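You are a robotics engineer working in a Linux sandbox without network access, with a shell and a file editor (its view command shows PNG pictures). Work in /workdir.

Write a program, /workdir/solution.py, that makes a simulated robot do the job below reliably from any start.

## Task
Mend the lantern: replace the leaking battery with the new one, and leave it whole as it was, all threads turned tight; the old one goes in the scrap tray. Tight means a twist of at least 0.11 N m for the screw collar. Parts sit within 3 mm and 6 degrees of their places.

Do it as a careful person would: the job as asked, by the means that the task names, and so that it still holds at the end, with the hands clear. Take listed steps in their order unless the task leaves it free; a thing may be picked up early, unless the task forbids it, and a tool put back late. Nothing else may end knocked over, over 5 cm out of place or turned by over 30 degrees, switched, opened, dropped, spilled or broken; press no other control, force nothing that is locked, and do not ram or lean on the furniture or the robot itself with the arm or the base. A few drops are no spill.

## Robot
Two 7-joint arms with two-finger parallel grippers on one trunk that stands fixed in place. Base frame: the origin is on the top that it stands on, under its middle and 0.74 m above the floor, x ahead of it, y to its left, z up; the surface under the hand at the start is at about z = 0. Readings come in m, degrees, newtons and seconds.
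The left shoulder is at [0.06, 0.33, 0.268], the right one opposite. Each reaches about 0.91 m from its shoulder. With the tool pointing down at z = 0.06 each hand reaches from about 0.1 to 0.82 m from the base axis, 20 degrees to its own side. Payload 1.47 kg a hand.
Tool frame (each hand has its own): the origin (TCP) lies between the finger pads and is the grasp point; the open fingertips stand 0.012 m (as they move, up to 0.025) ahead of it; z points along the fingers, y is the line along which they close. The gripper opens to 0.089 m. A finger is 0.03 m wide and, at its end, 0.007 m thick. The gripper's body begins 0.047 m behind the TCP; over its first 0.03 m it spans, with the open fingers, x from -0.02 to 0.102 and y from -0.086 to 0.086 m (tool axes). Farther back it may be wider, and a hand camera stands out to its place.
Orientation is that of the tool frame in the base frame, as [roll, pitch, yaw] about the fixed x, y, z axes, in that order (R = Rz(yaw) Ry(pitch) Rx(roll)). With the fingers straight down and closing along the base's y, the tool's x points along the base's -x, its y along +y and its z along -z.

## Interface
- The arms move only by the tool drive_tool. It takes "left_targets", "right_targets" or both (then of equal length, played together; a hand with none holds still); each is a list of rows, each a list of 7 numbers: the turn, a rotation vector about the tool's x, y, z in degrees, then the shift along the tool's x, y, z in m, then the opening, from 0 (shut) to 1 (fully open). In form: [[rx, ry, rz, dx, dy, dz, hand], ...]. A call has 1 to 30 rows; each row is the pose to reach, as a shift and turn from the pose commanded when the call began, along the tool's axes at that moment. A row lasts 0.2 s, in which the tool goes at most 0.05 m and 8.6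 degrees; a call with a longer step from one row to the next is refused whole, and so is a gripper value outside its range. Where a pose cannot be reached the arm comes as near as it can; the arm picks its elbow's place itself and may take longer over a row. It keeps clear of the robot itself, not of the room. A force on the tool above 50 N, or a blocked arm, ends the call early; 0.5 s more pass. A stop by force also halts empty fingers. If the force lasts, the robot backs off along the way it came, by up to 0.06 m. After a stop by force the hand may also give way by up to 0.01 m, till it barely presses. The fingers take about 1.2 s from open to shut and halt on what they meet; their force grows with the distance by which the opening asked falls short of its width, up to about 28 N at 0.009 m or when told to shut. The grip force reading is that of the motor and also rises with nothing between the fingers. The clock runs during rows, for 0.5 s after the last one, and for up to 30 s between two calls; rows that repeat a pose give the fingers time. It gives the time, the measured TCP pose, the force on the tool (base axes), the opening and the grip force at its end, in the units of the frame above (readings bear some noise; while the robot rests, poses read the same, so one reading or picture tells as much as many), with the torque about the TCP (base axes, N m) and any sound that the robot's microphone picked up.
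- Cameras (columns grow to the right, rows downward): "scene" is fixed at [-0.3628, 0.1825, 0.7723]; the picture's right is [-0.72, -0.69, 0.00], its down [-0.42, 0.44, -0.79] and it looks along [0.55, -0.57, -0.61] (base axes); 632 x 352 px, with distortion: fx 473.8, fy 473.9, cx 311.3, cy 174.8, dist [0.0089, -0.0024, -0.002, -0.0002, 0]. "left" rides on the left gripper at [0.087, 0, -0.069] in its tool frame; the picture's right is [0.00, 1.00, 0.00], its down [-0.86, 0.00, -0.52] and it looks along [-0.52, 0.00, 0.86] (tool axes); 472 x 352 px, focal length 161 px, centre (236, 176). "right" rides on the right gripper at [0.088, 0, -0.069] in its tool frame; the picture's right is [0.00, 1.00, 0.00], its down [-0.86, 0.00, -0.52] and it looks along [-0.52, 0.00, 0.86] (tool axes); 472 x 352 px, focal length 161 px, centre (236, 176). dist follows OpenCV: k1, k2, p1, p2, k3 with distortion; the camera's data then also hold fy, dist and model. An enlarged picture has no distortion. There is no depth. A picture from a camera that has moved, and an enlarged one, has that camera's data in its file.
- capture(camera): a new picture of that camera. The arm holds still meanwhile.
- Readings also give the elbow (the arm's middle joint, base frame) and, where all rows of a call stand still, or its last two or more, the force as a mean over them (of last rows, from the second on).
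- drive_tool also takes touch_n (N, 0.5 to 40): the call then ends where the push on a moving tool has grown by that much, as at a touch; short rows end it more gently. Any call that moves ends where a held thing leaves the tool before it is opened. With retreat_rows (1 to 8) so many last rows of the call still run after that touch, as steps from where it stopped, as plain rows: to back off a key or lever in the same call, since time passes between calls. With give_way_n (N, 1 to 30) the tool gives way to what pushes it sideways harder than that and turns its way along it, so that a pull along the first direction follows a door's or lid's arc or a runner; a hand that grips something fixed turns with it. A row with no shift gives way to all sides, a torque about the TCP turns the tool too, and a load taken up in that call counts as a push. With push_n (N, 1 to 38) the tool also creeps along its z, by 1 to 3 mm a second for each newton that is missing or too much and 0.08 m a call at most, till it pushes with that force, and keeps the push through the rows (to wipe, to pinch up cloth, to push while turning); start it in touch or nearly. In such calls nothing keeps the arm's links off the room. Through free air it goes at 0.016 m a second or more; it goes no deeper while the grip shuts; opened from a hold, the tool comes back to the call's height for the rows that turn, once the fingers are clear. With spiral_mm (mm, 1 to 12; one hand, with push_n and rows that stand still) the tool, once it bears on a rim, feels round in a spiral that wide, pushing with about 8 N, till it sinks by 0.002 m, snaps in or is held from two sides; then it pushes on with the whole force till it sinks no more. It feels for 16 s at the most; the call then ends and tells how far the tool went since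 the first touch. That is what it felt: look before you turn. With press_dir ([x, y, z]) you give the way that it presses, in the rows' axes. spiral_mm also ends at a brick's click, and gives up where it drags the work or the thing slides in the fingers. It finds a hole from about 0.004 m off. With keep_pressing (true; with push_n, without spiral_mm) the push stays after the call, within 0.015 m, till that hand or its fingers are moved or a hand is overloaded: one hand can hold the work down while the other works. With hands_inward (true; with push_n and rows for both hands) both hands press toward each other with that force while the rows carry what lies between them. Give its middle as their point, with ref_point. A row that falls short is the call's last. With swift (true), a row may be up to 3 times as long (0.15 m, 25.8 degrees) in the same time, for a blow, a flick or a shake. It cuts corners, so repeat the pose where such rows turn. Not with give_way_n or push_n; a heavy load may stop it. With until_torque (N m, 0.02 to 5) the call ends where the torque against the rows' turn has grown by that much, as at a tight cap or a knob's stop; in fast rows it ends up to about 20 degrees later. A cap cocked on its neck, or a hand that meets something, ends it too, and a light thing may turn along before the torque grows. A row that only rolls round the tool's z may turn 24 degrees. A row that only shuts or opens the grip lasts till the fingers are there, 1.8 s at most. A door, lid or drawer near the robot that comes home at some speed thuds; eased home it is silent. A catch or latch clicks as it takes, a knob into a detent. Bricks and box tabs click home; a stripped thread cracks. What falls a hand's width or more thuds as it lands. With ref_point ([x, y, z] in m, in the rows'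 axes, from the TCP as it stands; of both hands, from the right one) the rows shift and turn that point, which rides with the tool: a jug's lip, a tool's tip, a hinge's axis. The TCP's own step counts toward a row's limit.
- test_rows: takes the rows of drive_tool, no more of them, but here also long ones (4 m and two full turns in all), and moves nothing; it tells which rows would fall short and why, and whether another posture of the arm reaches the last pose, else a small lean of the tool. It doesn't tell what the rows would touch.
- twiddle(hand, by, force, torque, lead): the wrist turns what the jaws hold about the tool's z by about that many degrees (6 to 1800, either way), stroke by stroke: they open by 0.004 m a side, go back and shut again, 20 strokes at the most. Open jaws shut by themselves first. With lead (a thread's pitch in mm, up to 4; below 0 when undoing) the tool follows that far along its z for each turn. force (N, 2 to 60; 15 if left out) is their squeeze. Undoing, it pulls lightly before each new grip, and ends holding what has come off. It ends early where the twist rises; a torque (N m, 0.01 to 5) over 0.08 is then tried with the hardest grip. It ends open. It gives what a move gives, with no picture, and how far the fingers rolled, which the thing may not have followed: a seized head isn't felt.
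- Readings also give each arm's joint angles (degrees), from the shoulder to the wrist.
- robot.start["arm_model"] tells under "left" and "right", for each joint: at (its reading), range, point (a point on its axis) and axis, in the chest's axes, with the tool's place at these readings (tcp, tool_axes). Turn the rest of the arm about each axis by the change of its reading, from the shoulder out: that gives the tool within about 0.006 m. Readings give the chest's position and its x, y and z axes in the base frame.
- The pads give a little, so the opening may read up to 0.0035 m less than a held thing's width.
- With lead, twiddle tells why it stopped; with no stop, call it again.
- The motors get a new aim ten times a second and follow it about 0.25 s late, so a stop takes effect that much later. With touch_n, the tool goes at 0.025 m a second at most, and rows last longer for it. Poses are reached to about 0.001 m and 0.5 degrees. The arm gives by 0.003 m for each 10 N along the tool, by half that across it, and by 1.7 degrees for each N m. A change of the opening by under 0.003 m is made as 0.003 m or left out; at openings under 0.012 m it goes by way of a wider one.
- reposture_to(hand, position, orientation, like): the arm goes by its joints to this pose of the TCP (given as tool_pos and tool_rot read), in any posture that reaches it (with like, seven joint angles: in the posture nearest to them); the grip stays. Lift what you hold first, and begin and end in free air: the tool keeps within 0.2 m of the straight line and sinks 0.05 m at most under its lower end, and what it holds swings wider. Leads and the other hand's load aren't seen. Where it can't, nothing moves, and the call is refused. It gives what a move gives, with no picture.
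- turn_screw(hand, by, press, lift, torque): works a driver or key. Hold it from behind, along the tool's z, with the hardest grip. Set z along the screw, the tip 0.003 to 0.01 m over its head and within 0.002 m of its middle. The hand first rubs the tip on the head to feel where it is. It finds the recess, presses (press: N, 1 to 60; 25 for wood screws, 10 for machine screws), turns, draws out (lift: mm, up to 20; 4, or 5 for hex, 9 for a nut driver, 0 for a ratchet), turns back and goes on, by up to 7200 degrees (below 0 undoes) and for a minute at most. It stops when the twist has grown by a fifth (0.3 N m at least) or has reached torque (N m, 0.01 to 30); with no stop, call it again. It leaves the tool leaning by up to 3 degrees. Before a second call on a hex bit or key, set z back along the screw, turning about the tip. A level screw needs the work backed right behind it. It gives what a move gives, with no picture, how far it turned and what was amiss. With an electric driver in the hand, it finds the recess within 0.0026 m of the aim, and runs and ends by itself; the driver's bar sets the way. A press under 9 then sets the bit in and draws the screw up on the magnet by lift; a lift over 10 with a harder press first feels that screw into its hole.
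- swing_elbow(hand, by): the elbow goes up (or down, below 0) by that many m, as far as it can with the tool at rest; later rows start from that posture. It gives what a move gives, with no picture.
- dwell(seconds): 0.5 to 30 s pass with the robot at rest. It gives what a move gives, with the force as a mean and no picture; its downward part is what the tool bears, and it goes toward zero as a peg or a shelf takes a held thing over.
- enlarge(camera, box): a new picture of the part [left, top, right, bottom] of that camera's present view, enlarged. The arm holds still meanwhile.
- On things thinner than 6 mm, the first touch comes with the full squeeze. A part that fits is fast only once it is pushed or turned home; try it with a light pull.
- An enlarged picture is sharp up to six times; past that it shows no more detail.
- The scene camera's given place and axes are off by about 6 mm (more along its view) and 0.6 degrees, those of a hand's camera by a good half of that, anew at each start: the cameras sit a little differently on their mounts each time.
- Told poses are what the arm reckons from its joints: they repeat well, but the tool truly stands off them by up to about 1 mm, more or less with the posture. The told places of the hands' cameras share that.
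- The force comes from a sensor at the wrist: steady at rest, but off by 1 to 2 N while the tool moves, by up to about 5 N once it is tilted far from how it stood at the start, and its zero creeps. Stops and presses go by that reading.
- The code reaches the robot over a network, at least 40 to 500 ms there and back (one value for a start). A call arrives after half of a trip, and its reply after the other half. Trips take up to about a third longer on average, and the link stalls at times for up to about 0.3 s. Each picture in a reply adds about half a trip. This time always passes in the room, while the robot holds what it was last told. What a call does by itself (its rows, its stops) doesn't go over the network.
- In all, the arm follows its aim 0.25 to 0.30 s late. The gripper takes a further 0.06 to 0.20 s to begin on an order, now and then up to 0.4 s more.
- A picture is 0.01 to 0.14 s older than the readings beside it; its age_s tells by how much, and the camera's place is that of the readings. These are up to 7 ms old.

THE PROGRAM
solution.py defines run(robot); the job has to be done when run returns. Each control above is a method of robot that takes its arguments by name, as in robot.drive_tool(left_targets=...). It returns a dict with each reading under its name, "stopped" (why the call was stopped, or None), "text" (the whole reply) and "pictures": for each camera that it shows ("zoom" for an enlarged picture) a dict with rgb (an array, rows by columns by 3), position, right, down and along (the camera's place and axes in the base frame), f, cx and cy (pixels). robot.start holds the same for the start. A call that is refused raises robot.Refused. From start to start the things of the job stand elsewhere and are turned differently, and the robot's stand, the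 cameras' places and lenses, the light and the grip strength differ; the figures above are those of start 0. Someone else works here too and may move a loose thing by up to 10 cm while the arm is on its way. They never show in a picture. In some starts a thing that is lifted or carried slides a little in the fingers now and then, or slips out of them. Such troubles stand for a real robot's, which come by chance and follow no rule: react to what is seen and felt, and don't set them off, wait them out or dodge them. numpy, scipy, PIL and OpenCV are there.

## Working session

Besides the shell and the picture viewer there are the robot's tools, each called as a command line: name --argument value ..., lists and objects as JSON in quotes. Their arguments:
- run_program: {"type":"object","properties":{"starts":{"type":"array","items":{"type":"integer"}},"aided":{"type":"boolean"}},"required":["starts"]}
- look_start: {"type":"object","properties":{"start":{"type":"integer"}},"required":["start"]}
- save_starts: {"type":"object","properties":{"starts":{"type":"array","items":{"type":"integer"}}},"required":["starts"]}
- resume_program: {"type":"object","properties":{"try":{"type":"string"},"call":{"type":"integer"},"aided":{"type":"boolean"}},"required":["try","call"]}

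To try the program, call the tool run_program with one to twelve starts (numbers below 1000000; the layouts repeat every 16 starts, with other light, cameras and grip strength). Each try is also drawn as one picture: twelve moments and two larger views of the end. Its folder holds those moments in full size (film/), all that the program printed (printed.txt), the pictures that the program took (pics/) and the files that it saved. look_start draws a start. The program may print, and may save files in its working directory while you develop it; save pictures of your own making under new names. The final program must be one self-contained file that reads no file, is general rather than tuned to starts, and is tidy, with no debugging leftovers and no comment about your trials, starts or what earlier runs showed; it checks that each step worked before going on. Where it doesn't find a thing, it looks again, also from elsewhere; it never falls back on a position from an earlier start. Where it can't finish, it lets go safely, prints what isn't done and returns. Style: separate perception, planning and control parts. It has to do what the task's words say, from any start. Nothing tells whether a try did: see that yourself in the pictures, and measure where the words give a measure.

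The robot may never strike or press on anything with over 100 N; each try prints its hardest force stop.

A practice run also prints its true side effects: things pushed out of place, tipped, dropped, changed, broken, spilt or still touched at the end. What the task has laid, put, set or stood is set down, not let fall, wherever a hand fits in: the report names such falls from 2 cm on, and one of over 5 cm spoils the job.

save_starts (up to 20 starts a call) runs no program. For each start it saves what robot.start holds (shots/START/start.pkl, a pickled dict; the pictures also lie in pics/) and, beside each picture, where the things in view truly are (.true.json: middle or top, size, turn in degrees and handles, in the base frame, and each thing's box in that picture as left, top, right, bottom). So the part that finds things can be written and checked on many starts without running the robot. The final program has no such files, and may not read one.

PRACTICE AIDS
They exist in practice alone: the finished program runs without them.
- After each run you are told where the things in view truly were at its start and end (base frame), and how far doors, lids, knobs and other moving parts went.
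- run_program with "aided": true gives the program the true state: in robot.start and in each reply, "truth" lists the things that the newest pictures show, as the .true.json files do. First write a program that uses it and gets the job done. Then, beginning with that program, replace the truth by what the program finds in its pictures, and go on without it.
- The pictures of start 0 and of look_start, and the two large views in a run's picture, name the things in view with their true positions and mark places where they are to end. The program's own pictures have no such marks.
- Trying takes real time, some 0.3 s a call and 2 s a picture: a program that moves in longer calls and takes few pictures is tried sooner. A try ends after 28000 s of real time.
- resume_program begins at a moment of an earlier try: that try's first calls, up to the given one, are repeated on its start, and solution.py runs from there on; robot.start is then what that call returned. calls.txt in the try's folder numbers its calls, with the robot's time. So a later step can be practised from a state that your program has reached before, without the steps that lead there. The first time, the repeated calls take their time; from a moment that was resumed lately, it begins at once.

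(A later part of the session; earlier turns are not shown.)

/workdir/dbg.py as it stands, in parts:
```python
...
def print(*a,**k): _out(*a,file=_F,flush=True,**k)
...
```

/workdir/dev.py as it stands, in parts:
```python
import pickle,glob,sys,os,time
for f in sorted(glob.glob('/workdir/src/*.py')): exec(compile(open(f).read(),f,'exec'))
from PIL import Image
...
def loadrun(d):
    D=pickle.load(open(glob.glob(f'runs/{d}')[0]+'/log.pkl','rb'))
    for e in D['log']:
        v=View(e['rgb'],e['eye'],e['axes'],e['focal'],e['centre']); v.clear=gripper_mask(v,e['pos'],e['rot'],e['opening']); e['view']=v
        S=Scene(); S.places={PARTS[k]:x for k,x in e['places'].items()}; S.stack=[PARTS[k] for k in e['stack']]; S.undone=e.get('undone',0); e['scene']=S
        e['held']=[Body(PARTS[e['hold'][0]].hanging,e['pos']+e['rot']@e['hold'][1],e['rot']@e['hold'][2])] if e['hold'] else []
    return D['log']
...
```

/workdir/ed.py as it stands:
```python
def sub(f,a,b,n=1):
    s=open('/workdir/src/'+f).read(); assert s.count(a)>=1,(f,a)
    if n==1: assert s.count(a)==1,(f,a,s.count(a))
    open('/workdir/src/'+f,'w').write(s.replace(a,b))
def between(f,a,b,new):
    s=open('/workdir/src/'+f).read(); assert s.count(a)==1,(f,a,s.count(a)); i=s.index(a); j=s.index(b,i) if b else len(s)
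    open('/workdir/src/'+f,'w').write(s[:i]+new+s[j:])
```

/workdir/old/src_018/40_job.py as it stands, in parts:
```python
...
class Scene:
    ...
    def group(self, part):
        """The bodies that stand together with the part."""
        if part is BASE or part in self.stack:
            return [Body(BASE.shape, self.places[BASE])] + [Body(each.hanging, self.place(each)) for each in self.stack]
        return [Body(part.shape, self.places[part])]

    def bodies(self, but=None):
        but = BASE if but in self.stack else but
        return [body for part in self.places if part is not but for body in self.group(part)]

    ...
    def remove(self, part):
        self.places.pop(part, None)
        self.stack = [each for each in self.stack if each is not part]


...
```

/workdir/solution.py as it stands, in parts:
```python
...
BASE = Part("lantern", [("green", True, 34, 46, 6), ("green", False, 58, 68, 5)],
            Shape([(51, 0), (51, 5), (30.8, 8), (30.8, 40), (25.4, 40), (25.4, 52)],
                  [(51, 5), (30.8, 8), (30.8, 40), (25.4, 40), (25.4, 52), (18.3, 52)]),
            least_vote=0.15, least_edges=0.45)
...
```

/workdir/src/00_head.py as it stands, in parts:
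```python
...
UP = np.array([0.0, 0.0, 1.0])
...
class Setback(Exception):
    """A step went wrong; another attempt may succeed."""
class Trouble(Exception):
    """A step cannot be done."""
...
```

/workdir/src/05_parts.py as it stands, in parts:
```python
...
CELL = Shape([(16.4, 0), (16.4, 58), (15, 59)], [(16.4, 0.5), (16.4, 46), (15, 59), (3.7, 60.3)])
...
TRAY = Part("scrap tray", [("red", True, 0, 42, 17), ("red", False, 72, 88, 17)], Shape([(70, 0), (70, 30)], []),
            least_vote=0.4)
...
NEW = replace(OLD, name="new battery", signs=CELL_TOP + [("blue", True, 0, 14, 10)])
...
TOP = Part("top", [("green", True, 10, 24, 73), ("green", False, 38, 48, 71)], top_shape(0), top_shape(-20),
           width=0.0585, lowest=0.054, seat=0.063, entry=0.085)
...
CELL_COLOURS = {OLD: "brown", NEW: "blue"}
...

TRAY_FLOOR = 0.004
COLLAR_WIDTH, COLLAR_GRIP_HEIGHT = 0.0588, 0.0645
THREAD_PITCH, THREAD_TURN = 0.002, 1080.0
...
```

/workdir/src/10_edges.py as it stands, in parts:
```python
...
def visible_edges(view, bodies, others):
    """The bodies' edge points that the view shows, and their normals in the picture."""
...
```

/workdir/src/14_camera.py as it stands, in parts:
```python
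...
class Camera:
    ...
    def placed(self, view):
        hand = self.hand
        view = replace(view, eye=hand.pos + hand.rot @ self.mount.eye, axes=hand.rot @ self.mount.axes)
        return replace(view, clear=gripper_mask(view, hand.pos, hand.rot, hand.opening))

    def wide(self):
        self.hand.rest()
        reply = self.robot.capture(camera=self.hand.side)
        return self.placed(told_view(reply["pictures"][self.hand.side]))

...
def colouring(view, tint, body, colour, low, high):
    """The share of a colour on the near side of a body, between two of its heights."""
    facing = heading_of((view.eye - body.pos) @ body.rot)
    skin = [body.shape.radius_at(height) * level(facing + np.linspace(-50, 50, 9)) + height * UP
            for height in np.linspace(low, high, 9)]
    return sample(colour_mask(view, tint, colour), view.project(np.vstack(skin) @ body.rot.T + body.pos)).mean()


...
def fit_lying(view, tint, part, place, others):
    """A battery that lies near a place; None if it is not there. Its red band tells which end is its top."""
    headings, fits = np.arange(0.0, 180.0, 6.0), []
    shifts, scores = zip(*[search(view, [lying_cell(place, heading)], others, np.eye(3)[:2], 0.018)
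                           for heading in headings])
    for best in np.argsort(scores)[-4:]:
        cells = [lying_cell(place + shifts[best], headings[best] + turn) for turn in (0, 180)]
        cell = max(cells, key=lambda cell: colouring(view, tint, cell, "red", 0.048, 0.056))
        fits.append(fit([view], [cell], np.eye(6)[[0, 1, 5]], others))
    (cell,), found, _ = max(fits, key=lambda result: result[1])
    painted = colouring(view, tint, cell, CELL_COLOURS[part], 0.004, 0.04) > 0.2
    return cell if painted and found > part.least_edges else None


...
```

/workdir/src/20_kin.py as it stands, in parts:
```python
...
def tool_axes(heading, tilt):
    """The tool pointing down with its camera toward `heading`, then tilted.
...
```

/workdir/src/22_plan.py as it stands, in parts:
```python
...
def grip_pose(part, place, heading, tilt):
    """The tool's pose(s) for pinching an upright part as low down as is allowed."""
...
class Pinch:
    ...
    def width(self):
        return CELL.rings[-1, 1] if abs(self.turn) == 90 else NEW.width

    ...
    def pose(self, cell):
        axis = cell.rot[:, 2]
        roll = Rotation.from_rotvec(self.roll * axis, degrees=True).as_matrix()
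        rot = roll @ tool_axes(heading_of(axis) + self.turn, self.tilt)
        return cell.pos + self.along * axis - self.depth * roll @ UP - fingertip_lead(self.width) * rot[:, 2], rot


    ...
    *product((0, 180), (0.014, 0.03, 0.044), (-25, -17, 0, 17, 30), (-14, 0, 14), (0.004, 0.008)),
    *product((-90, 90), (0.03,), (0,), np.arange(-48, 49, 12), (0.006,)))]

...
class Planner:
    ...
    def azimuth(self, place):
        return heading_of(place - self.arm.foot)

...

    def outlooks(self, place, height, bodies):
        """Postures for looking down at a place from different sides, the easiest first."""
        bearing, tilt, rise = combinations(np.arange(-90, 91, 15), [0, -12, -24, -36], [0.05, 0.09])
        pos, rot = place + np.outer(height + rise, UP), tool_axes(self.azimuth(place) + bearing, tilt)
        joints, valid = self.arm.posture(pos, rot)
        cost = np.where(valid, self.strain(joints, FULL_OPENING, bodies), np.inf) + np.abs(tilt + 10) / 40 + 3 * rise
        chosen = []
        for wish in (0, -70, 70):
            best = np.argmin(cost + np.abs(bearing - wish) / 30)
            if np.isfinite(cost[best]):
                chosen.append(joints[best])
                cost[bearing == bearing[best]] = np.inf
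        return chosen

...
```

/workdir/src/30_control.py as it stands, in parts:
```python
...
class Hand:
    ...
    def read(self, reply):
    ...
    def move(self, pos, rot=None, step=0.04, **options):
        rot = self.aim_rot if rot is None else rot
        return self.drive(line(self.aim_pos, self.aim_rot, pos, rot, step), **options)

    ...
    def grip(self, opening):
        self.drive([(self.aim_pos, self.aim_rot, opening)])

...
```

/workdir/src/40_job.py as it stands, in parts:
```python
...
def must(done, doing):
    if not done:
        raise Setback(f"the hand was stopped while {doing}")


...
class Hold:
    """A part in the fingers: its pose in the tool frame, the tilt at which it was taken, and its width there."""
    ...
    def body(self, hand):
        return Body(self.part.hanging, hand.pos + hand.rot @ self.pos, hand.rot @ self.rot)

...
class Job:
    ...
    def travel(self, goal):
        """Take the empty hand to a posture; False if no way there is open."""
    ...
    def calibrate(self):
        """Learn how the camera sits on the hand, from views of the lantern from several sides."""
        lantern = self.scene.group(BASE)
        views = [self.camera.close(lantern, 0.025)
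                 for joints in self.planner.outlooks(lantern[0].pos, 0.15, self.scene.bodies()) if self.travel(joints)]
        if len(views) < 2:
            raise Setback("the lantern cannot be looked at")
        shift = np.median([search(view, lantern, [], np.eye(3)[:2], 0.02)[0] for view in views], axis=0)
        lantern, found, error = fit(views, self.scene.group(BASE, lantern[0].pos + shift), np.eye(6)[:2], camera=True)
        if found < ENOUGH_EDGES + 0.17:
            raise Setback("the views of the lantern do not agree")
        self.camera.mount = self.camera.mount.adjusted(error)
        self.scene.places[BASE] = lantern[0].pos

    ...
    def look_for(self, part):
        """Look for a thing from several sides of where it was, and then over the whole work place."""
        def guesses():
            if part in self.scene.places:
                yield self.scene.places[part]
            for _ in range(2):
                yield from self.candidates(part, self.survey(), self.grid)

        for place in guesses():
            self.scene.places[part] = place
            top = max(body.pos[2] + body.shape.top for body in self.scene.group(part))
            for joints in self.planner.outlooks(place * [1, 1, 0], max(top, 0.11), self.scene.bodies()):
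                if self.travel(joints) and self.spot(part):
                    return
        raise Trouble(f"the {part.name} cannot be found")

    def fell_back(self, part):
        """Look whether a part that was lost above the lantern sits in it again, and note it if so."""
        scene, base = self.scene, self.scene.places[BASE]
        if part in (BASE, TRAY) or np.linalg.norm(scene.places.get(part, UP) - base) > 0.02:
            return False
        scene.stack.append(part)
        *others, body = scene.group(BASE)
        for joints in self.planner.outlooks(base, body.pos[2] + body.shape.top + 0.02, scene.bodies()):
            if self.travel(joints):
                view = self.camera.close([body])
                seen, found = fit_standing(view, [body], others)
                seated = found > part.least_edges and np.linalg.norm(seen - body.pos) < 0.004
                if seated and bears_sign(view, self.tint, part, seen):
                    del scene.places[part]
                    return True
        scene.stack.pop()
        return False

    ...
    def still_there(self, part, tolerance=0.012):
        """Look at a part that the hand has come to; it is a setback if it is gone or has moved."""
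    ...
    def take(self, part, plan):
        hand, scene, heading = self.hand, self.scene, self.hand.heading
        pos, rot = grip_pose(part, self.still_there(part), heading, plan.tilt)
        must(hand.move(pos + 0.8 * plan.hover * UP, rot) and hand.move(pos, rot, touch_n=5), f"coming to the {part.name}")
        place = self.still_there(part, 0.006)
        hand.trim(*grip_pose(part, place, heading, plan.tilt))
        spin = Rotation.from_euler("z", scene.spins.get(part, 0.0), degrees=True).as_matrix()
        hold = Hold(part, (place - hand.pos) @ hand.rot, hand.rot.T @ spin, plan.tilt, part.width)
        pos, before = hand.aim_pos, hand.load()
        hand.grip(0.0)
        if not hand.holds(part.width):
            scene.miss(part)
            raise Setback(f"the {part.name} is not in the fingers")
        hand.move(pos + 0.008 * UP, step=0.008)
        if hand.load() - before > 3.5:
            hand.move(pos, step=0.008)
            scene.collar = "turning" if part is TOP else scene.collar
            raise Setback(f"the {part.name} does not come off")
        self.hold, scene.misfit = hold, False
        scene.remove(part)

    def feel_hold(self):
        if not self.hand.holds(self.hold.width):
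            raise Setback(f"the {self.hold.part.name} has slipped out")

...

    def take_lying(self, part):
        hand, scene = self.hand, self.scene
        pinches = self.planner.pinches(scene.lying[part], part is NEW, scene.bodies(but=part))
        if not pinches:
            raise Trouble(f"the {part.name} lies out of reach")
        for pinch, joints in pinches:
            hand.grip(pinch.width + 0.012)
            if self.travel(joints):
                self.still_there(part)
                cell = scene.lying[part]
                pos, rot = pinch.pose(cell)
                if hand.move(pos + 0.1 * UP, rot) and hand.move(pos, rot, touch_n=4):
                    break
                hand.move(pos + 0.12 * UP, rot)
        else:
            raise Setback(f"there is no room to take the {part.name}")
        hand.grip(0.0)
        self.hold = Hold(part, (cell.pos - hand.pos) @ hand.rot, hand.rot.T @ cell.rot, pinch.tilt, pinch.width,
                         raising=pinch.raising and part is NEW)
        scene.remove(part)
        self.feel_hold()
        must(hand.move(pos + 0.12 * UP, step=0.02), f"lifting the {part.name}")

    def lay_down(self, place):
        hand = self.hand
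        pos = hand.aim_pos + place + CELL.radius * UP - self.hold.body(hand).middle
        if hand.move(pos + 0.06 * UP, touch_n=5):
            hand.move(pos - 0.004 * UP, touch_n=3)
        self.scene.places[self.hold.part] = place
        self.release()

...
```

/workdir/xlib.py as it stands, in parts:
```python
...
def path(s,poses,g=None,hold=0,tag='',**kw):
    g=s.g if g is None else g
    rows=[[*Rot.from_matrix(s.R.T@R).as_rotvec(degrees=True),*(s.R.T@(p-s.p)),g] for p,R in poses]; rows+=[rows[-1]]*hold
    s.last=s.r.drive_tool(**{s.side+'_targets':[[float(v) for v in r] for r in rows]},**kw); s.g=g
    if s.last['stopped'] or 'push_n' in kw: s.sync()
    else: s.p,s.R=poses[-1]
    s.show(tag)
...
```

```bash
cd /workdir && cat > /tmp/e.py <<'E'
import sys; sys.path.insert(0,'/workdir')
from ed import *
# lying grip: check the width before lifting
between('40_job.py','    def take_lying(self, part):','    def lay_down(self, place):','''    def pinch_lying(self, part, pinch):
        """From above it, try one grip on a lying battery; False if anything else is in the way or in the fingers."""
        hand = self.hand
        self.still_there(part)
        pos, rot = pinch.pose(self.scene.lying[part])
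        if hand.move(pos + 0.1 * UP, rot) and hand.move(pos, rot, touch_n=4):
            hand.grip(0.0)
            if abs(hand.opening - pinch.width) < 0.0015:
                return True
            hand.grip(pinch.width + 0.012)
        hand.move(pos + 0.12 * UP, rot)
        return False

    def take_lying(self, part):
        hand, scene = self.hand, self.scene
        pinches = self.planner.pinches(scene.lying[part], part is NEW, scene.bodies(but=part))
        if not pinches:
            raise Trouble(f"the {part.name} lies out of reach")
        for pinch, joints in pinches:
            hand.grip(pinch.width + 0.012)
            if self.travel(joints) and self.pinch_lying(part, pinch):
                break
        else:
            raise Setback(f"there is no room to take the {part.name}")
        cell = scene.lying[part]
        self.hold = Hold(part, (cell.pos - hand.pos) @ hand.rot, hand.rot.T @ cell.rot, pinch.tilt, pinch.width,
                         raising=pinch.raising and part is NEW)
        scene.remove(part)
        must(hand.move(hand.aim_pos + 0.12 * UP, step=0.02), f"lifting the {part.name}")
        self.feel_hold()

''')
sub('22_plan.py','return CELL.rings[-1, 1] if abs(self.turn) == 90 else NEW.width','return CELL_LENGTH if abs(self.turn) == 90 else NEW.width')
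sub('22_plan.py','np.arange(-48, 49, 12)','range(-48, 49, 12)')
sub('05_parts.py','TRAY_FLOOR = 0.004\n','CELL_LENGTH = 0.0612\nLANTERN_HEIGHT = TOP.seat + TOP.shape.top\nTRAY_FLOOR = 0.004\n')
# lost parts may be on the lantern
sub('40_job.py','''            top = max(body.pos[2] + body.shape.top for body in self.scene.group(part))
            for joints in self.planner.outlooks(place * [1, 1, 0], max(top, 0.11), self.scene.bodies()):
''','''            for joints in self.planner.outlooks(place * [1, 1, 0], self.scene.bodies()):
''')
sub('40_job.py','''"""Look whether a part that was lost above the lantern sits in it again, and note it if so."""''','''"""Look whether a part that was lost near the lantern sits in it again, and note it if so."""''')
sub('40_job.py','np.linalg.norm(scene.places.get(part, UP) - base) > 0.02','np.linalg.norm(scene.places.get(part, UP) - base) > 0.1')
sub('40_job.py','self.planner.outlooks(base, body.pos[2] + body.shape.top + 0.02, scene.bodies())','self.planner.outlooks(base, scene.bodies())')
sub('40_job.py','self.planner.outlooks(lantern[0].pos, 0.15, self.scene.bodies())','self.planner.outlooks(lantern[0].pos, self.scene.bodies())')
sub('22_plan.py','def outlooks(self, place, height, bodies):','def outlooks(self, place, bodies):')
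sub('22_plan.py','np.outer(height + rise, UP), tool_axes(self.azimuth(place) + bearing, tilt)','np.outer(LANTERN_HEIGHT + rise, UP), tool_axes(self.azimuth(place) + bearing, tilt)')
# second look only where the part can be seen
sub('40_job.py','''        pos, rot = grip_pose(part, self.still_there(part), heading, plan.tilt)
''','''        place = self.still_there(part)
        pos, rot = grip_pose(part, place, heading, plan.tilt)
''')
sub('40_job.py','''        place = self.still_there(part, 0.006)
''','''        if self.camera.would_show(scene.group(part), scene.bodies(but=part)):
            place = self.still_there(part, 0.006)
''')
sub('14_camera.py','''    def wide(self):
''','''    def would_show(self, bodies, others):
        """Whether enough of the bodies is in sight from here, past the others and the gripper."""
        return len(visible_edges(self.placed(self.mount), bodies, others)[0]) > 70

    def wide(self):
''')
sub('14_camera.py','''        cell = max(cells, key=lambda cell: colouring(view, tint, cell, "red", 0.048, 0.056))
''','''        cell = max(cells, key=lambda cell: colouring(view, tint, cell, "red", 0.048, 0.056)
                   + colouring(view, tint, cell, CELL_COLOURS[part], 0.003, 0.011))
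''')
E
python /tmp/e.py && cat > /tmp/a.py <<'E'
exec(open('/workdir/dev.py').read())
print(LANTERN_HEIGHT)
for d in ['019_start50','019_start52','019_start53','021_start13']:
    L=loadrun(d); out=[]
    for k,e in enumerate(L):
        if e['hold'] or e['pos'][2]>0.13 or e['rot'][2,2]>-0.6: continue
        S=e['scene']
        part=min(S.places,key=lambda p:np.linalg.norm((S.places[p]-e['pos'])[:2]) if p is not TRAY else 9)
        out.append((k,part.name[:4],len(visible_edges(e['view'],S.group(part),S.bodies(but=part))[0])))
    print(d,out[:24])
E
python /tmp/a.py
```

```text
0.15
019_start50 [(24, 'lant', 394), (26, 'lamp', 180), (28, 'lant', 346), (32, 'leak', 98), (33, 'new ', 133), (34, 'new ', 133), (39, 'lant', 356), (40, 'lamp', 180), (41, 'lamp', 172), (48, 'top', 271)]
019_start52 [(24, 'lant', 400), (26, 'lamp', 180), (28, 'lant', 346), (32, 'leak', 98), (33, 'new ', 137), (34, 'new ', 137), (40, 'lamp', 180), (41, 'lamp', 179), (48, 'top', 273)]
019_start53 [(24, 'lant', 401), (26, 'lamp', 180), (28, 'lant', 346), (32, 'leak', 98), (33, 'new ', 137), (34, 'new ', 137), (40, 'lamp', 180), (41, 'lamp', 180), (48, 'top', 271)]
021_start13 [(24, 'lant', 401), (35, 'lant', 346), (39, 'leak', 98), (40, 'new ', 137), (41, 'new ', 137), (46, 'lant', 346), (47, 'lamp', 61), (48, 'lamp', 12), (49, 'lamp', 12), (50, 'lamp', 0), (51, 'lamp', 0), (53, 'lamp', 64), (54, 'lamp', 11), (55, 'lamp', 11), (56, 'lamp', 0), (57, 'lamp', 0), (59, 'lamp', 66), (60, 'lamp', 12), (61, 'lamp', 12), (62, 'lamp', 0), (63, 'lamp', 0), (65, 'lamp', 65), (66, 'lamp', 10), (67, 'lamp', 10)]
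```

```bash
cd /workdir && cat > /tmp/e.py <<'E'
import sys; sys.path.insert(0,'/workdir')
from ed import *
sub('40_job.py','''        if part in (BASE, TRAY) or np.linalg.norm(scene.places.get(part, UP) - base) > 0.1:
            return False
''','''        has_room = part not in (BASE, TRAY) and all(each.seat < part.seat for each in scene.stack)
        if not has_room or np.linalg.norm(scene.places.get(part, UP) - base) > 0.1:
            return False
''')
E
python /tmp/e.py && cat > build.py <<'E'
import glob,re,sys
s='\n\n\n'.join(open(f).read().strip('\n') for f in sorted(glob.glob('/workdir/src/*.py')))+'\n'
s=re.sub(r'\n{4,}','\n\n\n',s)
for extra in sys.argv[1:]: s+=open(extra).read()
open('/workdir/solution.py','w').write(s)
E
python build.py dbg.py && python -m pyflakes solution.py 2>/dev/null | head; python -c "import ast;ast.parse(open('/workdir/solution.py').read())" && echo ok
```

```text
ok
```

run_program --starts '[64,65,66,67,68,69,70,71,72,73,74,75]' --aided false

```text
start 64: the program ran to its end; ended at 762 s after 402 calls; force stops 0; side effects: none; picture: runs/022_start64/film.png
truly, at the start (base frame, m): lantern base middle [0.295, -0.372, 0.026], turned -124.0 degrees; new battery middle [0.159, -0.344, 0.031], turned 20.0 degrees; lamp unit middle [0.295, -0.372, 0.082], turned -124.0 degrees; reflector middle [0.295, -0.372, 0.081], turned -124.0 degrees; lantern globe middle [0.295, -0.372, 0.094], turned -124.0 degrees; screw collar middle [0.295, -0.372, 0.057], turned -124.0 degrees; lantern hood middle [0.295, -0.372, 0.134], turned -124.0 degrees; scrap tray top [0.012, -0.524, 0.004], turned 75.0 degrees; lantern leaflet middle [0.495, -0.44, 0.133], turned -89.0 degrees; peg tub middle [0.265, -0.21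, 0.02], turned -86.0 degrees; teal t-shirt middle [0.177, 0.13, 0.022], its own corners (two of the hem, then the upper outer ends) [[0.126, 0.107, 0.003], [0.181, 0.136, 0.002], [0.209, 0.068, 0.001], [0.133, 0.245, 0.002]], the middle of its top edge [0.222, 0.165, 0.002], 22% lying open; clothes peg middle [0.135, -0.11, 0.008], turned 22.0 degrees
truly, at the end (base frame, m): lantern base middle [0.295, -0.371, 0.026], turned -130.0 degrees; lamp unit middle [0.295, -0.371, 0.082], turned -130.0 degrees; reflector middle [0.295, -0.371, 0.081], turned -129.0 degrees; lantern globe middle [0.295, -0.37, 0.094], turned -131.0 degrees; screw collar middle [0.295, -0.371, 0.057], turned -92.0 degrees; lantern hood middle [0.295, -0.37, 0.134], turned -131.0 degrees; leaking battery middle [0.013, -0.524, 0.035], turned 146.0 degrees; scrap tray top [0.012, -0.524, 0.004], turned 75.0 degrees; lantern leaflet middle [0.495, -0.44, 0.133], turned -89.0 degrees; peg tub middle [0.265, -0.21, 0.02], turned -86.0 degrees; teal t-shirt middle [0.177, 0.13, 0.022], its own corners (two of the hem, then the upper outer ends) [[0.126, 0.107, 0.003], [0.181, 0.136, 0.002], [0.209, 0.068, 0.001], [0.133, 0.245, 0.002]], the middle of its top edge [0.222, 0.165, 0.002], 22% lying open
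[402] ['The lantern is mended.']

start 65: the program ran to its end; ended at 793 s after 380 calls; force stops 0; side effects: none; picture: runs/022_start65/film.png
truly, at the start (base frame, m): lantern base middle [0.203, -0.407, 0.026], turned -134.0 degrees; new battery middle [0.063, -0.495, 0.031], turned 86.0 degrees; lamp unit middle [0.203, -0.407, 0.082], turned -134.0 degrees; reflector middle [0.203, -0.407, 0.081], turned -134.0 degrees; lantern globe middle [0.203, -0.407, 0.094], turned -134.0 degrees; screw collar middle [0.203, -0.407, 0.057], turned -134.0 degrees; lantern hood middle [0.203, -0.407, 0.134], turned -134.0 degrees; scrap tray top [0.18, -0.573, 0.004], turned -125.0 degrees; torch box middle [0.045, -0.77, 0.019], turned -2.0 degrees; cell box middle [0.18, -0.77, 0.012], turned 5.0 degrees; candle box middle [0.05, -0.86, 0.015], turned 2.0 degrees; night lamp box middle [0.19, -0.86, 0.02], turned -4.0 degrees; peg tub middle [0.265, -0.21, 0.02], turned -86.0 degrees; scrap tray middle [0.18, -0.573, 0.015], turned -125.0 degrees; lantern leaflet middle [0.48, -0.353, 0.133], turned -87.0 degrees; clothes peg middle [0.135, -0.11, 0.008], turned 22.0 degrees
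truly, at the end (base frame, m): lantern base middle [0.202, -0.407, 0.026], turned -137.0 degrees; lamp unit middle [0.202, -0.408, 0.082], turned -137.0 degrees; reflector middle [0.202, -0.407, 0.081], turned -137.0 degrees; lantern globe middle [0.202, -0.408, 0.094], turned -138.0 degrees; screw collar middle [0.202, -0.407, 0.057], turned -95.0 degrees; lantern hood middle [0.202, -0.408, 0.134], turned -138.0 degrees; leaking battery middle [0.175, -0.571, 0.035], turned -167.0 degrees; scrap tray top [0.18, -0.573, 0.004], turned -125.0 degrees; lantern leaflet middle [0.48, -0.353, 0.133], turned -87.0 degrees; peg tub middle [0.265, -0.21, 0.02], turned -86.0 degrees; teal t-shirt middle [0.177, 0.13, 0.022], its own corners (two of the hem, then the upper outer ends) [[0.126, 0.107, 0.003], [0.181, 0.136, 0.002], [0.209, 0.068, 0.001], [0.133, 0.245, 0.002]], the middle of its top edge [0.222, 0.165, 0.002], 22% lying open
truly, parts that move: brown carton left wall turns from 90 (shut) to 0 (open) degrees: 2 at the start, 2 to 2 on the way, 2 at the end; brown carton left bottom flap turns from 90 (shut) to 0 (open) degrees: 0 at the start, 0 to 0 on the way, 0 at the end
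[380] ['The lantern is mended.']

start 66: the program ran to its end; ended at 731 s after 370 calls; force stops 0; side effects: none; picture: runs/022_start66/film.png
truly, at the start (base frame, m): lantern base middle [0.298, 0.323, 0.026], turned 129.0 degrees; lamp unit middle [0.298, 0.323, 0.082], turned 129.0 degrees; reflector middle [0.298, 0.323, 0.081], turned 129.0 degrees; lantern globe middle [0.298, 0.323, 0.094], turned 129.0 degrees; screw collar middle [0.298, 0.323, 0.057], turned 129.0 degrees; lantern hood middle [0.298, 0.323, 0.134], turned 129.0 degrees; clothes peg middle [0.315, 0.05, 0.008], turned 160.0 degrees; clothes peg middle [0.215, 0.06, 0.008], turned -158.0 degrees; torch box middle [0.305, 0.72, 0.019], turned 178.0 degrees
truly, at the end (base frame, m): lantern base middle [0.298, 0.323, 0.026], turned 127.0 degrees; new battery middle [0.299, 0.323, 0.039], turned 108.0 degrees; lamp unit middle [0.298, 0.323, 0.082], turned 128.0 degrees; seal ring middle [0.298, 0.323, 0.059], turned 128.0 degrees; reflector middle [0.298, 0.323, 0.081], turned 128.0 degrees; lantern globe middle [0.298, 0.323, 0.094], turned 127.0 degrees; screw collar middle [0.298, 0.323, 0.057], turned 156.0 degrees; lantern hood middle [0.298, 0.323, 0.134], turned 127.0 degrees; leaking battery middle [0.163, 0.461, 0.035], turned -176.0 degrees; scrap tray top [0.163, 0.465, 0.004], turned -171.0 degrees; teal t-shirt middle [0.173, -0.18, 0.022], its own corners (two of the hem, then the upper outer ends) [[0.223, -0.157, 0.003], [0.169, -0.186, 0.002], [0.141, -0.118, 0.001], [0.217, -0.295, 0.002]], the middle of its top edge [0.128, -0.215, 0.002], 22% lying open; scrap tray middle [0.163, 0.465, 0.015], turned -171.0 degrees; clothes peg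 middle [0.315, 0.05, 0.008], turned 160.0 degrees
truly, parts that move: brown carton left top flap turns from 90 (shut) to 0 (open) degrees: 0 at the start, 0 to 0 on the way, 0 at the end; brown carton left wall turns from 90 (shut) to 0 (open) degrees: 2 at the start, 2 to 2 on the way, 2 at the end
[370] ['The lantern is mended.']

start 67: the program ran to its end; ended at 739 s after 374 calls; force stops 0; side effects: none; picture: runs/022_start67/film.png
truly, at the start (base frame, m): lantern base middle [0.201, 0.382, 0.026], turned 75.0 degrees; new battery middle [0.143, 0.485, 0.031], turned 149.0 degrees; lamp unit middle [0.201, 0.382, 0.082], turned 75.0 degrees; reflector middle [0.201, 0.382, 0.081], turned 75.0 degrees; lantern globe middle [0.201, 0.382, 0.094], turned 75.0 degrees; screw collar middle [0.201, 0.382, 0.057], turned 75.0 degrees; lantern hood middle [0.201, 0.382, 0.134], turned 75.0 degrees; scrap tray top [0.338, 0.544, 0.004], turned -86.0 degrees; adaptor box middle [0.055, 0.84, 0.02], turned 94.0 degrees; night lamp box middle [0.16, 0.81, 0.02], turned 176.0 degrees; cell box middle [0.17, 0.72, 0.012], turned -175.0 degrees; clothes peg middle [0.315, 0.05, 0.008], turned 160.0 degrees; carton leaflet middle [-0.154, 0.93, 0.133], turned 90.0 degrees; clothes peg middle [0.215, 0.06, 0.008], turned -158.0 degrees; torch box middle [0.305, 0.72, 0.019], turned 178.0 degrees; candle box middle [0.3, 0.81, 0.015], turned -178.0 degrees
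truly, at the end (base frame, m): lantern base middle [0.2, 0.382, 0.026], turned 71.0 degrees; new battery middle [0.201, 0.382, 0.039], turned 103.0 degrees; lamp unit middle [0.2, 0.382, 0.082], turned 69.0 degrees; reflector middle [0.2, 0.382, 0.081], turned 69.0 degrees; lantern globe middle [0.2, 0.381, 0.094], turned 71.0 degrees; screw collar middle [0.2, 0.382, 0.057], turned 95.0 degrees; lantern hood middle [0.2, 0.381, 0.134], turned 71.0 degrees; leaking battery middle [0.352, 0.542, 0.02], turned 141.0 degrees; scrap tray top [0.34, 0.545, 0.004], turned -86.0 degrees; scrap tray middle [0.34, 0.545, 0.015], turned -86.0 degrees; teal t-shirt middle [0.173, -0.18, 0.022], its own corners (two of the hem, then the upper outer ends) [[0.223, -0.157, 0.003], [0.169, -0.186, 0.002], [0.141, -0.118, 0.001], [0.217, -0.295, 0.002]], the middle of its top edge [0.128, -0.215, 0.002], 22% lying open; clothes peg middle [0.315, 0.05, 0.008], turned 160.0 degrees
truly, parts that move: brown carton left top flap turns from 90 (shut) to 0 (open) degrees: 0 at the start, 0 to 0 on the way, 0 at the end; brown carton left wall turns from 90 (shut) to 0 (open) degrees: 2 at the start, 2 to 2 on the way, 2 at the end
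[374] ['the leaking battery has slipped out', 'The lantern is mended.']

start 68: the program ran to its end; ended at 756 s after 397 calls; force stops 0; side effects: none; picture: runs/022_start68/film.png
truly, at the start (base frame, m): lantern base middle [0.204, -0.385, 0.026], turned -74.0 degrees; new battery middle [0.245, -0.546, 0.031], turned -164.0 degrees; lamp unit middle [0.204, -0.385, 0.082], turned -74.0 degrees; reflector middle [0.204, -0.385, 0.081], turned -74.0 degrees; lantern globe middle [0.204, -0.385, 0.094], turned -74.0 degrees; screw collar middle [0.204, -0.385, 0.057], turned -74.0 degrees; lantern hood middle [0.204, -0.385, 0.134], turned -74.0 degrees; scrap tray top [0.065, -0.619, 0.004], turned -177.0 degrees; torch box middle [0.045, -0.77, 0.019], turned -2.0 degrees; peg tub middle [0.265, -0.21, 0.02], turned -86.0 degrees; cell box middle [0.18, -0.77, 0.012], turned 5.0 degrees; scrap tray middle [0.065, -0.619, 0.015], turned -177.0 degrees; candle box middle [0.05, -0.86, 0.015], turned 2.0 degrees; night lamp box middle [0.19, -0.86, 0.02], turned -4.0 degrees; lantern leaflet middle [0.438, -0.376, 0.133], turned -87.0 degrees; teal t-shirt middle [0.177, 0.13, 0.022], its own corners (two of the hem, then the upper outer ends) [[0.126, 0.107, 0.003], [0.181, 0.136, 0.002], [0.209, 0.068, 0.001], [0.133, 0.245, 0.002]], the middle of its top edge [0.222, 0.165, 0.002], 22% lying open
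truly, at the end (base frame, m): lantern base middle [0.204, -0.385, 0.026], turned -76.0 degrees; lamp unit middle [0.204, -0.385, 0.082], turned -76.0 degrees; reflector middle [0.203, -0.386, 0.081], turned -76.0 degrees; lantern globe middle [0.204, -0.386, 0.094], turned -76.0 degrees; screw collar middle [0.204, -0.385, 0.057], turned -32.0 degrees; lantern hood middle [0.204, -0.386, 0.134], turned -76.0 degrees; leaking battery middle [0.065, -0.614, 0.035], turned -143.0 degrees; scrap tray top [0.065, -0.619, 0.004], turned -177.0 degrees; lantern leaflet middle [0.438, -0.376, 0.133], turned -87.0 degrees; peg tub middle [0.265, -0.21, 0.02], turned -86.0 degrees; teal t-shirt middle [0.177, 0.13, 0.022], its own corners (two of the hem, then the upper outer ends) [[0.126, 0.107, 0.003], [0.181, 0.136, 0.002], [0.209, 0.068, 0.001], [0.133, 0.245, 0.002]], the middle of its top edge [0.222, 0.165, 0.002], 22% lying open
truly, parts that move: brown carton left wall turns from 90 (shut) to 0 (open) degrees: 2 at the start, 2 to 2 on the way, 2 at the end; brown carton left bottom flap turns from 90 (shut) to 0 (open) degrees: 0 at the start, 0 to 0 on the way, 0 at the end
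[397] ['The lantern is mended.']

start 69: the program ran to its end; ended at 858 s after 433 calls; force stops 0; side effects: none; picture: runs/022_start69/film.png
truly, at the start (base frame, m): lantern base middle [0.217, 0.301, 0.026], turned 114.0 degrees; new battery middle [0.285, 0.427, 0.031], turned 90.0 degrees; lamp unit middle [0.217, 0.301, 0.082], turned 114.0 degrees; reflector middle [0.217, 0.301, 0.081], turned 114.0 degrees; lantern globe middle [0.217, 0.301, 0.094], turned 114.0 degrees; screw collar middle [0.217, 0.301, 0.057], turned 114.0 degrees; lantern hood middle [0.217, 0.301, 0.134], turned 114.0 degrees; clothes peg middle [0.315, 0.05, 0.008], turned 160.0 degrees; torch box middle [0.305, 0.72, 0.019], turned 178.0 degrees; scrap tray middle [0.184, 0.507, 0.015], turned 176.0 degrees; clothes peg middle [0.215, 0.06, 0.008], turned -158.0 degrees
truly, at the end (base frame, m): lantern base middle [0.218, 0.301, 0.026], turned 114.0 degrees; new battery middle [0.218, 0.301, 0.039], turned -97.0 degrees; lamp unit middle [0.218, 0.301, 0.082], turned 114.0 degrees; seal ring middle [0.218, 0.3, 0.059], turned 111.0 degrees; reflector middle [0.219, 0.301, 0.081], turned 113.0 degrees; lantern globe middle [0.218, 0.301, 0.094], turned 114.0 degrees; screw collar middle [0.218, 0.301, 0.057], turned 126.0 degrees; lantern hood middle [0.218, 0.301, 0.134], turned 114.0 degrees; leaking battery middle [0.182, 0.5, 0.035], turned 179.0 degrees; scrap tray top [0.184, 0.507, 0.004], turned 175.0 degrees; teal t-shirt middle [0.173, -0.18, 0.022], its own corners (two of the hem, then the upper outer ends) [[0.224, -0.157, 0.003], [0.169, -0.186, 0.002], [0.141, -0.118, 0.001], [0.217, -0.295, 0.002]], the middle of its top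 edge [0.128, -0.215, 0.002], 22% lying open; scrap tray middle [0.184, 0.507, 0.015], turned 175.0 degrees; clothes peg middle [0.315, 0.05, 0.008], turned 160.0 degrees
truly, parts that move: brown carton left top flap turns from 90 (shut) to 0 (open) degrees: 0 at the start, 0 to 0 on the way, 0 at the end
[433] ['the new battery has slipped out', 'The lantern is mended.']

start 70: the program ran to its end; ended at 756 s after 398 calls; force stops 0; side effects: none; picture: runs/022_start70/film.png
truly, at the start (base frame, m): lantern base middle [0.224, -0.383, 0.026], turned -42.0 degrees; new battery middle [0.073, -0.454, 0.031], turned 114.0 degrees; lamp unit middle [0.224, -0.383, 0.082], turned -42.0 degrees; reflector middle [0.224, -0.383, 0.081], turned -42.0 degrees; lantern globe middle [0.224, -0.383, 0.094], turned -42.0 degrees; screw collar middle [0.224, -0.383, 0.057], turned -42.0 degrees; lantern hood middle [0.224, -0.383, 0.134], turned -42.0 degrees; scrap tray top [0.172, -0.561, 0.004], turned 80.0 degrees; torch box middle [0.045, -0.77, 0.019], turned -2.0 degrees; cell box middle [0.18, -0.77, 0.012], turned 5.0 degrees; candle box middle [0.05, -0.86, 0.015], turned 2.0 degrees; night lamp box middle [0.19, -0.86, 0.02], turned -4.0 degrees; scrap tray middle [0.172, -0.561, 0.015], turned 80.0 degrees; peg tub middle [0.265, -0.21, 0.02], turned -86.0 degrees; teal t-shirt middle [0.177, 0.13, 0.022], its own corners (two of the hem, then the upper outer ends) [[0.126, 0.107, 0.003], [0.181, 0.136, 0.002], [0.209, 0.068, 0.001], [0.133, 0.245, 0.002]], the middle of its top edge [0.222, 0.165, 0.002], 22% lying open; adaptor box middle [0.295, -0.89, 0.02], turned -86.0 degrees
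truly, at the end (base frame, m): lantern base middle [0.225, -0.383, 0.026], turned -44.0 degrees; lamp unit middle [0.225, -0.383, 0.082], turned -35.0 degrees; reflector middle [0.225, -0.383, 0.081], turned -37.0 degrees; lantern globe middle [0.225, -0.383, 0.094], turned -44.0 degrees; screw collar middle [0.225, -0.383, 0.057], turned -4.0 degrees; lantern hood middle [0.225, -0.383, 0.134], turned -44.0 degrees; leaking battery middle [0.169, -0.559, 0.035], turned -87.0 degrees; scrap tray top [0.172, -0.561, 0.004], turned 80.0 degrees; lantern leaflet middle [0.485, -0.395, 0.133], turned -88.0 degrees; peg tub middle [0.265, -0.21, 0.02], turned -86.0 degrees; teal t-shirt middle [0.177, 0.13, 0.022], its own corners (two of the hem, then the upper outer ends) [[0.126, 0.107, 0.003], [0.181, 0.136, 0.002], [0.209, 0.068, 0.001], [0.133, 0.245, 0.002]], the middle of its top edge [0.222, 0.165, 0.002], 22% lying open
[398] ['the lamp unit has slipped out', 'The lantern is mended.']

start 71: the program ran to its end; ended at 231 s after 176 calls; force stops 2, the hardest at 58 N; side effects: none; picture: runs/022_start71/film.png
truly, at the start (base frame, m): lantern base middle [0.32, 0.479, 0.026], turned 81.0 degrees; new battery middle [0.241, 0.348, 0.031], turned 6.0 degrees; lamp unit middle [0.32, 0.479, 0.082], turned 81.0 degrees; reflector middle [0.32, 0.479, 0.081], turned 81.0 degrees; lantern globe middle [0.32, 0.479, 0.094], turned 81.0 degrees; screw collar middle [0.32, 0.479, 0.057], turned 81.0 degrees; lantern hood middle [0.32, 0.479, 0.134], turned 81.0 degrees; clothes peg middle [0.315, 0.05, 0.008], turned 160.0 degrees; clothes peg middle [0.215, 0.06, 0.008], turned -158.0 degrees; torch box middle [0.305, 0.72,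 0.019], turned 178.0 degrees; scrap tray middle [0.167, 0.462, 0.015], turned -171.0 degrees; teal t-shirt middle [0.173, -0.18, 0.022], its own corners (two of the hem, then the upper outer ends) [[0.224, -0.157, 0.003], [0.169, -0.186, 0.002], [0.141, -0.118, 0.001], [0.217, -0.295, 0.002]], the middle of its top edge [0.128, -0.215, 0.002], 22% lying open
truly, at the end (base frame, m): lantern base middle [0.32, 0.479, 0.026], turned 81.0 degrees; new battery middle [0.241, 0.348, 0.031], turned 6.0 degrees; lamp unit middle [0.32, 0.479, 0.082], turned 81.0 degrees; seal ring middle [0.32, 0.479, 0.059], turned 81.0 degrees; reflector middle [0.32, 0.479, 0.081], turned 81.0 degrees; lantern globe middle [0.32, 0.479, 0.094], turned 81.0 degrees; screw collar middle [0.32, 0.479, 0.057], turned 81.0 degrees; lantern hood middle [0.32, 0.479, 0.134], turned 81.0 degrees; scrap tray top [0.167, 0.462, 0.004], turned -171.0 degrees; teal t-shirt middle [0.173, -0.18, 0.022], its own corners (two of the hem, then the upper outer ends) [[0.224, -0.157, 0.003], [0.169, -0.186, 0.002], [0.141, -0.118, 0.001], [0.217, -0.295, 0.002]], the middle of its top edge [0.128, -0.215, 0.002], 22% lying open; scrap tray middle [0.167, 0.462, 0.015], turned -171.0 degrees; clothes peg middle [0.315, 0.05, 0.008], turned 160.0 degrees
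truly, parts that move: brown carton left top flap turns from 90 (shut) to 0 (open) degrees: 0 at the start, 0 to 0 on the way, 0 at the end
[176] ['the views of the lantern do not agree; looking again', 'the hand was stopped while looking round; looking again', 'the views of the lantern do not agree; looking again', 'the hand was stopped while looking round; looking again', 'Not done: the lantern was not found, so nothing was touched.']

start 72: the program ran to its end; ended at 778 s after 372 calls; force stops 0; side effects: none; picture: runs/022_start72/film.png
truly, at the start (base frame, m): lantern base middle [0.235, 0.305, 0.026], turned 67.0 degrees; new battery middle [0.296, 0.431, 0.031], turned -36.0 degrees; lamp unit middle [0.235, 0.305, 0.082], turned 67.0 degrees; reflector middle [0.235, 0.305, 0.081], turned 67.0 degrees; lantern globe middle [0.235, 0.305, 0.094], turned 67.0 degrees; screw collar middle [0.235, 0.305, 0.057], turned 67.0 degrees; lantern hood middle [0.235, 0.305, 0.134], turned 67.0 degrees; scrap tray top [0.167, 0.457, 0.004], turned 89.0 degrees; clothes peg middle [0.315, 0.05, 0.008], turned 160.0 degrees; clothes peg middle [0.215, 0.06, 0.008], turned -158.0 degrees; scrap tray middle [0.167, 0.457, 0.015], turned 89.0 degrees; torch box middle [0.305, 0.72, 0.019], turned 178.0 degrees
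truly, at the end (base frame, m): lantern base middle [0.235, 0.305, 0.026], turned 61.0 degrees; new battery middle [0.236, 0.305, 0.039], turned -43.0 degrees; lamp unit middle [0.235, 0.305, 0.082], turned 61.0 degrees; seal ring middle [0.235, 0.305, 0.059], turned 61.0 degrees; reflector middle [0.235, 0.305, 0.081], turned 61.0 degrees; lantern globe middle [0.235, 0.304, 0.094], turned 61.0 degrees; screw collar middle [0.235, 0.305, 0.057], turned 87.0 degrees; lantern hood middle [0.235, 0.304, 0.134], turned 61.0 degrees; leaking battery middle [0.165, 0.455, 0.035], turned 126.0 degrees; scrap tray top [0.167, 0.457, 0.004], turned 89.0 degrees; teal t-shirt middle [0.173, -0.18, 0.022], its own corners (two of the hem, then the upper outer ends) [[0.224, -0.157, 0.003], [0.169, -0.186, 0.002], [0.141, -0.118, 0.001], [0.217, -0.295, 0.002]], the middle of its top edge [0.128, -0.215, 0.002], 22% lying open; scrap tray middle [0.167, 0.457, 0.015], turned 89.0 degrees; clothes peg middle [0.315, 0.05, 0.008], turned 160.0 degrees
truly, parts that move: brown carton left top flap turns from 90 (shut) to 0 (open) degrees: 0 at the start, 0 to 0 on the way, 0 at the end; brown carton left wall turns from 90 (shut) to 0 (open) degrees: 2 at the start, 2 to 2 on the way, 2 at the end
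[372] ['The lantern is mended.']

start 73: the program ran to its end; ended at 827 s after 378 calls; force stops 0; side effects: none; picture: runs/022_start73/film.png
truly, at the start (base frame, m): lantern base middle [0.278, -0.442, 0.026], turned -118.0 degrees; new battery middle [0.055, -0.597, 0.031], turned 52.0 degrees; lamp unit middle [0.278, -0.442, 0.082], turned -118.0 degrees; reflector middle [0.278, -0.442, 0.081], turned -118.0 degrees; lantern globe middle [0.278, -0.442, 0.094], turned -118.0 degrees; screw collar middle [0.278, -0.442, 0.057], turned -118.0 degrees; lantern hood middle [0.278, -0.442, 0.134], turned -118.0 degrees; scrap tray top [0.053, -0.472, 0.004], turned -166.0 degrees; torch box middle [0.045, -0.77, 0.019], turned -2.0 degrees; cell box middle [0.18, -0.77, 0.012], turned 5.0 degrees; candle box middle [0.05, -0.86, 0.015], turned 2.0 degrees; night lamp box middle [0.19, -0.86, 0.02], turned -4.0 degrees; peg tub middle [0.265, -0.21, 0.02], turned -86.0 degrees; scrap tray middle [0.053, -0.472, 0.015], turned -166.0 degrees; adaptor box middle [0.295, -0.89, 0.02], turned -86.0 degrees; teal t-shirt middle [0.177, 0.13, 0.022], its own corners (two of the hem, then the upper outer ends) [[0.126, 0.107, 0.003], [0.181, 0.136, 0.002], [0.209, 0.068, 0.001], [0.133, 0.245, 0.002]], the middle of its top edge [0.222, 0.165, 0.002], 22% lying open
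truly, at the end (base frame, m): lantern base middle [0.277, -0.441, 0.026], turned -121.0 degrees; reflector middle [0.278, -0.441, 0.081], turned -121.0 degrees; lantern globe middle [0.278, -0.441, 0.094], turned -121.0 degrees; screw collar middle [0.277, -0.441, 0.057], turned -102.0 degrees; lantern hood middle [0.278, -0.441, 0.134], turned -121.0 degrees; leaking battery middle [0.054, -0.469, 0.035], turned 178.0 degrees; scrap tray top [0.053, -0.472, 0.004], turned -166.0 degrees; lantern leaflet middle [0.472, -0.442, 0.133], turned -86.0 degrees; peg tub middle [0.265, -0.21, 0.02], turned -86.0 degrees; teal t-shirt middle [0.177, 0.13, 0.022], its own corners (two of the hem, then the upper outer ends) [[0.126, 0.107, 0.003], [0.181, 0.136, 0.002], [0.209, 0.068, 0.001], [0.133, 0.245, 0.002]], the middle of its top edge [0.222, 0.165, 0.002], 22% lying open
truly, parts that move: brown carton left wall turns from 90 (shut) to 0 (open) degrees: 2 at the start, 2 to 2 on the way, 2 at the end; brown carton left bottom flap turns from 90 (shut) to 0 (open) degrees: 0 at the start, 0 to 0 on the way, 0 at the end
[378] ['The lantern is mended.']

start 74: the program ran to its end; ended at 737 s after 384 calls; force stops 0; side effects: none; picture: runs/022_start74/film.png
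truly, at the start (base frame, m): lantern base middle [0.25, -0.432, 0.026], turned -102.0 degrees; new battery middle [-0.031, -0.517, 0.031], turned -90.0 degrees; lamp unit middle [0.25, -0.432, 0.082], turned -102.0 degrees; reflector middle [0.25, -0.432, 0.081], turned -102.0 degrees; lantern globe middle [0.25, -0.432, 0.094], turned -102.0 degrees; screw collar middle [0.25, -0.432, 0.057], turned -102.0 degrees; lantern hood middle [0.25, -0.432, 0.134], turned -102.0 degrees; scrap tray top [0.104, -0.577, 0.004], turned -37.0 degrees; torch box middle [0.045, -0.77, 0.019], turned -2.0 degrees; cell box middle [0.18, -0.77, 0.012], turned 5.0 degrees; candle box middle [0.05, -0.86, 0.015], turned 2.0 degrees; night lamp box middle [0.19, -0.86, 0.02], turned -4.0 degrees; scrap tray middle [0.104, -0.577, 0.015], turned -37.0 degrees; peg tub middle [0.265, -0.21, 0.02], turned -86.0 degrees; teal t-shirt middle [0.177, 0.13, 0.022], its own corners (two of the hem, then the upper outer ends) [[0.126, 0.107, 0.003], [0.181, 0.136, 0.002], [0.209, 0.068, 0.001], [0.133, 0.245, 0.002]], the middle of its top edge [0.222, 0.165, 0.002], 22% lying open; lantern leaflet middle [0.435, -0.371, 0.133], turned -92.0 degrees
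truly, at the end (base frame, m): lantern base middle [0.251, -0.432, 0.026], turned -102.0 degrees; lamp unit middle [0.25, -0.432, 0.082], turned -94.0 degrees; reflector middle [0.25, -0.432, 0.081], turned -97.0 degrees; lantern globe middle [0.25, -0.433, 0.094], turned -103.0 degrees; screw collar middle [0.251, -0.432, 0.057], turned -73.0 degrees; lantern hood middle [0.25, -0.433, 0.134], turned -103.0 degrees; leaking battery middle [0.105, -0.575, 0.035], turned -153.0 degrees; scrap tray top [0.104, -0.577, 0.004], turned -37.0 degrees; lantern leaflet middle [0.435, -0.371, 0.133], turned -92.0 degrees; peg tub middle [0.265, -0.21, 0.02], turned -86.0 degrees; teal t-shirt middle [0.177, 0.13, 0.022], its own corners (two of the hem, then the upper outer ends) [[0.126, 0.107, 0.003], [0.181, 0.136, 0.002], [0.209, 0.068, 0.001], [0.133, 0.245, 0.002]], the middle of its top edge [0.222, 0.165, 0.002], 22% lying open
[384] ['The lantern is mended.']

start 75: the program ran to its end; ended at 701 s after 375 calls; force stops 0; side effects: none; picture: runs/022_start75/film.png
truly, at the start (base frame, m): lantern base middle [0.054, 0.497, 0.026], turned 41.0 degrees; new battery middle [0.175, 0.465, 0.031], turned 31.0 degrees; lamp unit middle [0.054, 0.497, 0.082], turned 41.0 degrees; reflector middle [0.054, 0.497, 0.081], turned 41.0 degrees; lantern globe middle [0.054, 0.497, 0.094], turned 41.0 degrees; screw collar middle [0.054, 0.497, 0.057], turned 41.0 degrees; lantern hood middle [0.054, 0.497, 0.134], turned 41.0 degrees; scrap tray top [0.299, 0.395, 0.004], turned 109.0 degrees; clothes peg middle [0.315, 0.05, 0.008], turned 160.0 degrees; adaptor box middle [0.055, 0.84, 0.02], turned 94.0 degrees; clothes peg middle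 [0.215, 0.06, 0.008], turned -158.0 degrees; night lamp box middle [0.16, 0.81, 0.02], turned 176.0 degrees; cell box middle [0.17, 0.72, 0.012], turned -175.0 degrees; carton leaflet middle [-0.154, 0.93, 0.133], turned 90.0 degrees; torch box middle [0.305, 0.72, 0.019], turned 178.0 degrees; candle box middle [0.3, 0.81, 0.015], turned -178.0 degrees
truly, at the end (base frame, m): lantern base middle [0.054, 0.498, 0.026], turned 39.0 degrees; new battery middle [0.054, 0.498, 0.039], turned 72.0 degrees; lamp unit middle [0.054, 0.498, 0.082], turned 40.0 degrees; seal ring middle [0.053, 0.498, 0.059], turned 40.0 degrees; reflector middle [0.054, 0.498, 0.081], turned 40.0 degrees; lantern globe middle [0.054, 0.498, 0.094], turned 40.0 degrees; screw collar middle [0.054, 0.498, 0.057], turned 65.0 degrees; lantern hood middle [0.054, 0.498, 0.134], turned 40.0 degrees; leaking battery middle [0.292, 0.394, 0.035], turned -36.0 degrees; scrap tray top [0.299, 0.395, 0.004], turned 109.0 degrees; scrap tray middle [0.299, 0.395, 0.015], turned 109.0 degrees; teal t-shirt middle [0.173, -0.18, 0.022], its own corners (two of the hem, then the upper outer ends) [[0.224, -0.157, 0.003], [0.169, -0.186, 0.002], [0.141, -0.118, 0.001], [0.217, -0.295, 0.002]], the middle of its top edge [0.128, -0.215, 0.002], 22% lying open; clothes peg middle [0.315, 0.05, 0.008], turned 160.0 degrees
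truly, parts that move: brown carton left top flap turns from 90 (shut) to 0 (open) degrees: 0 at the start, 0 to 0 on the way, 0 at the end
[375] ['The lantern is mended.']
```

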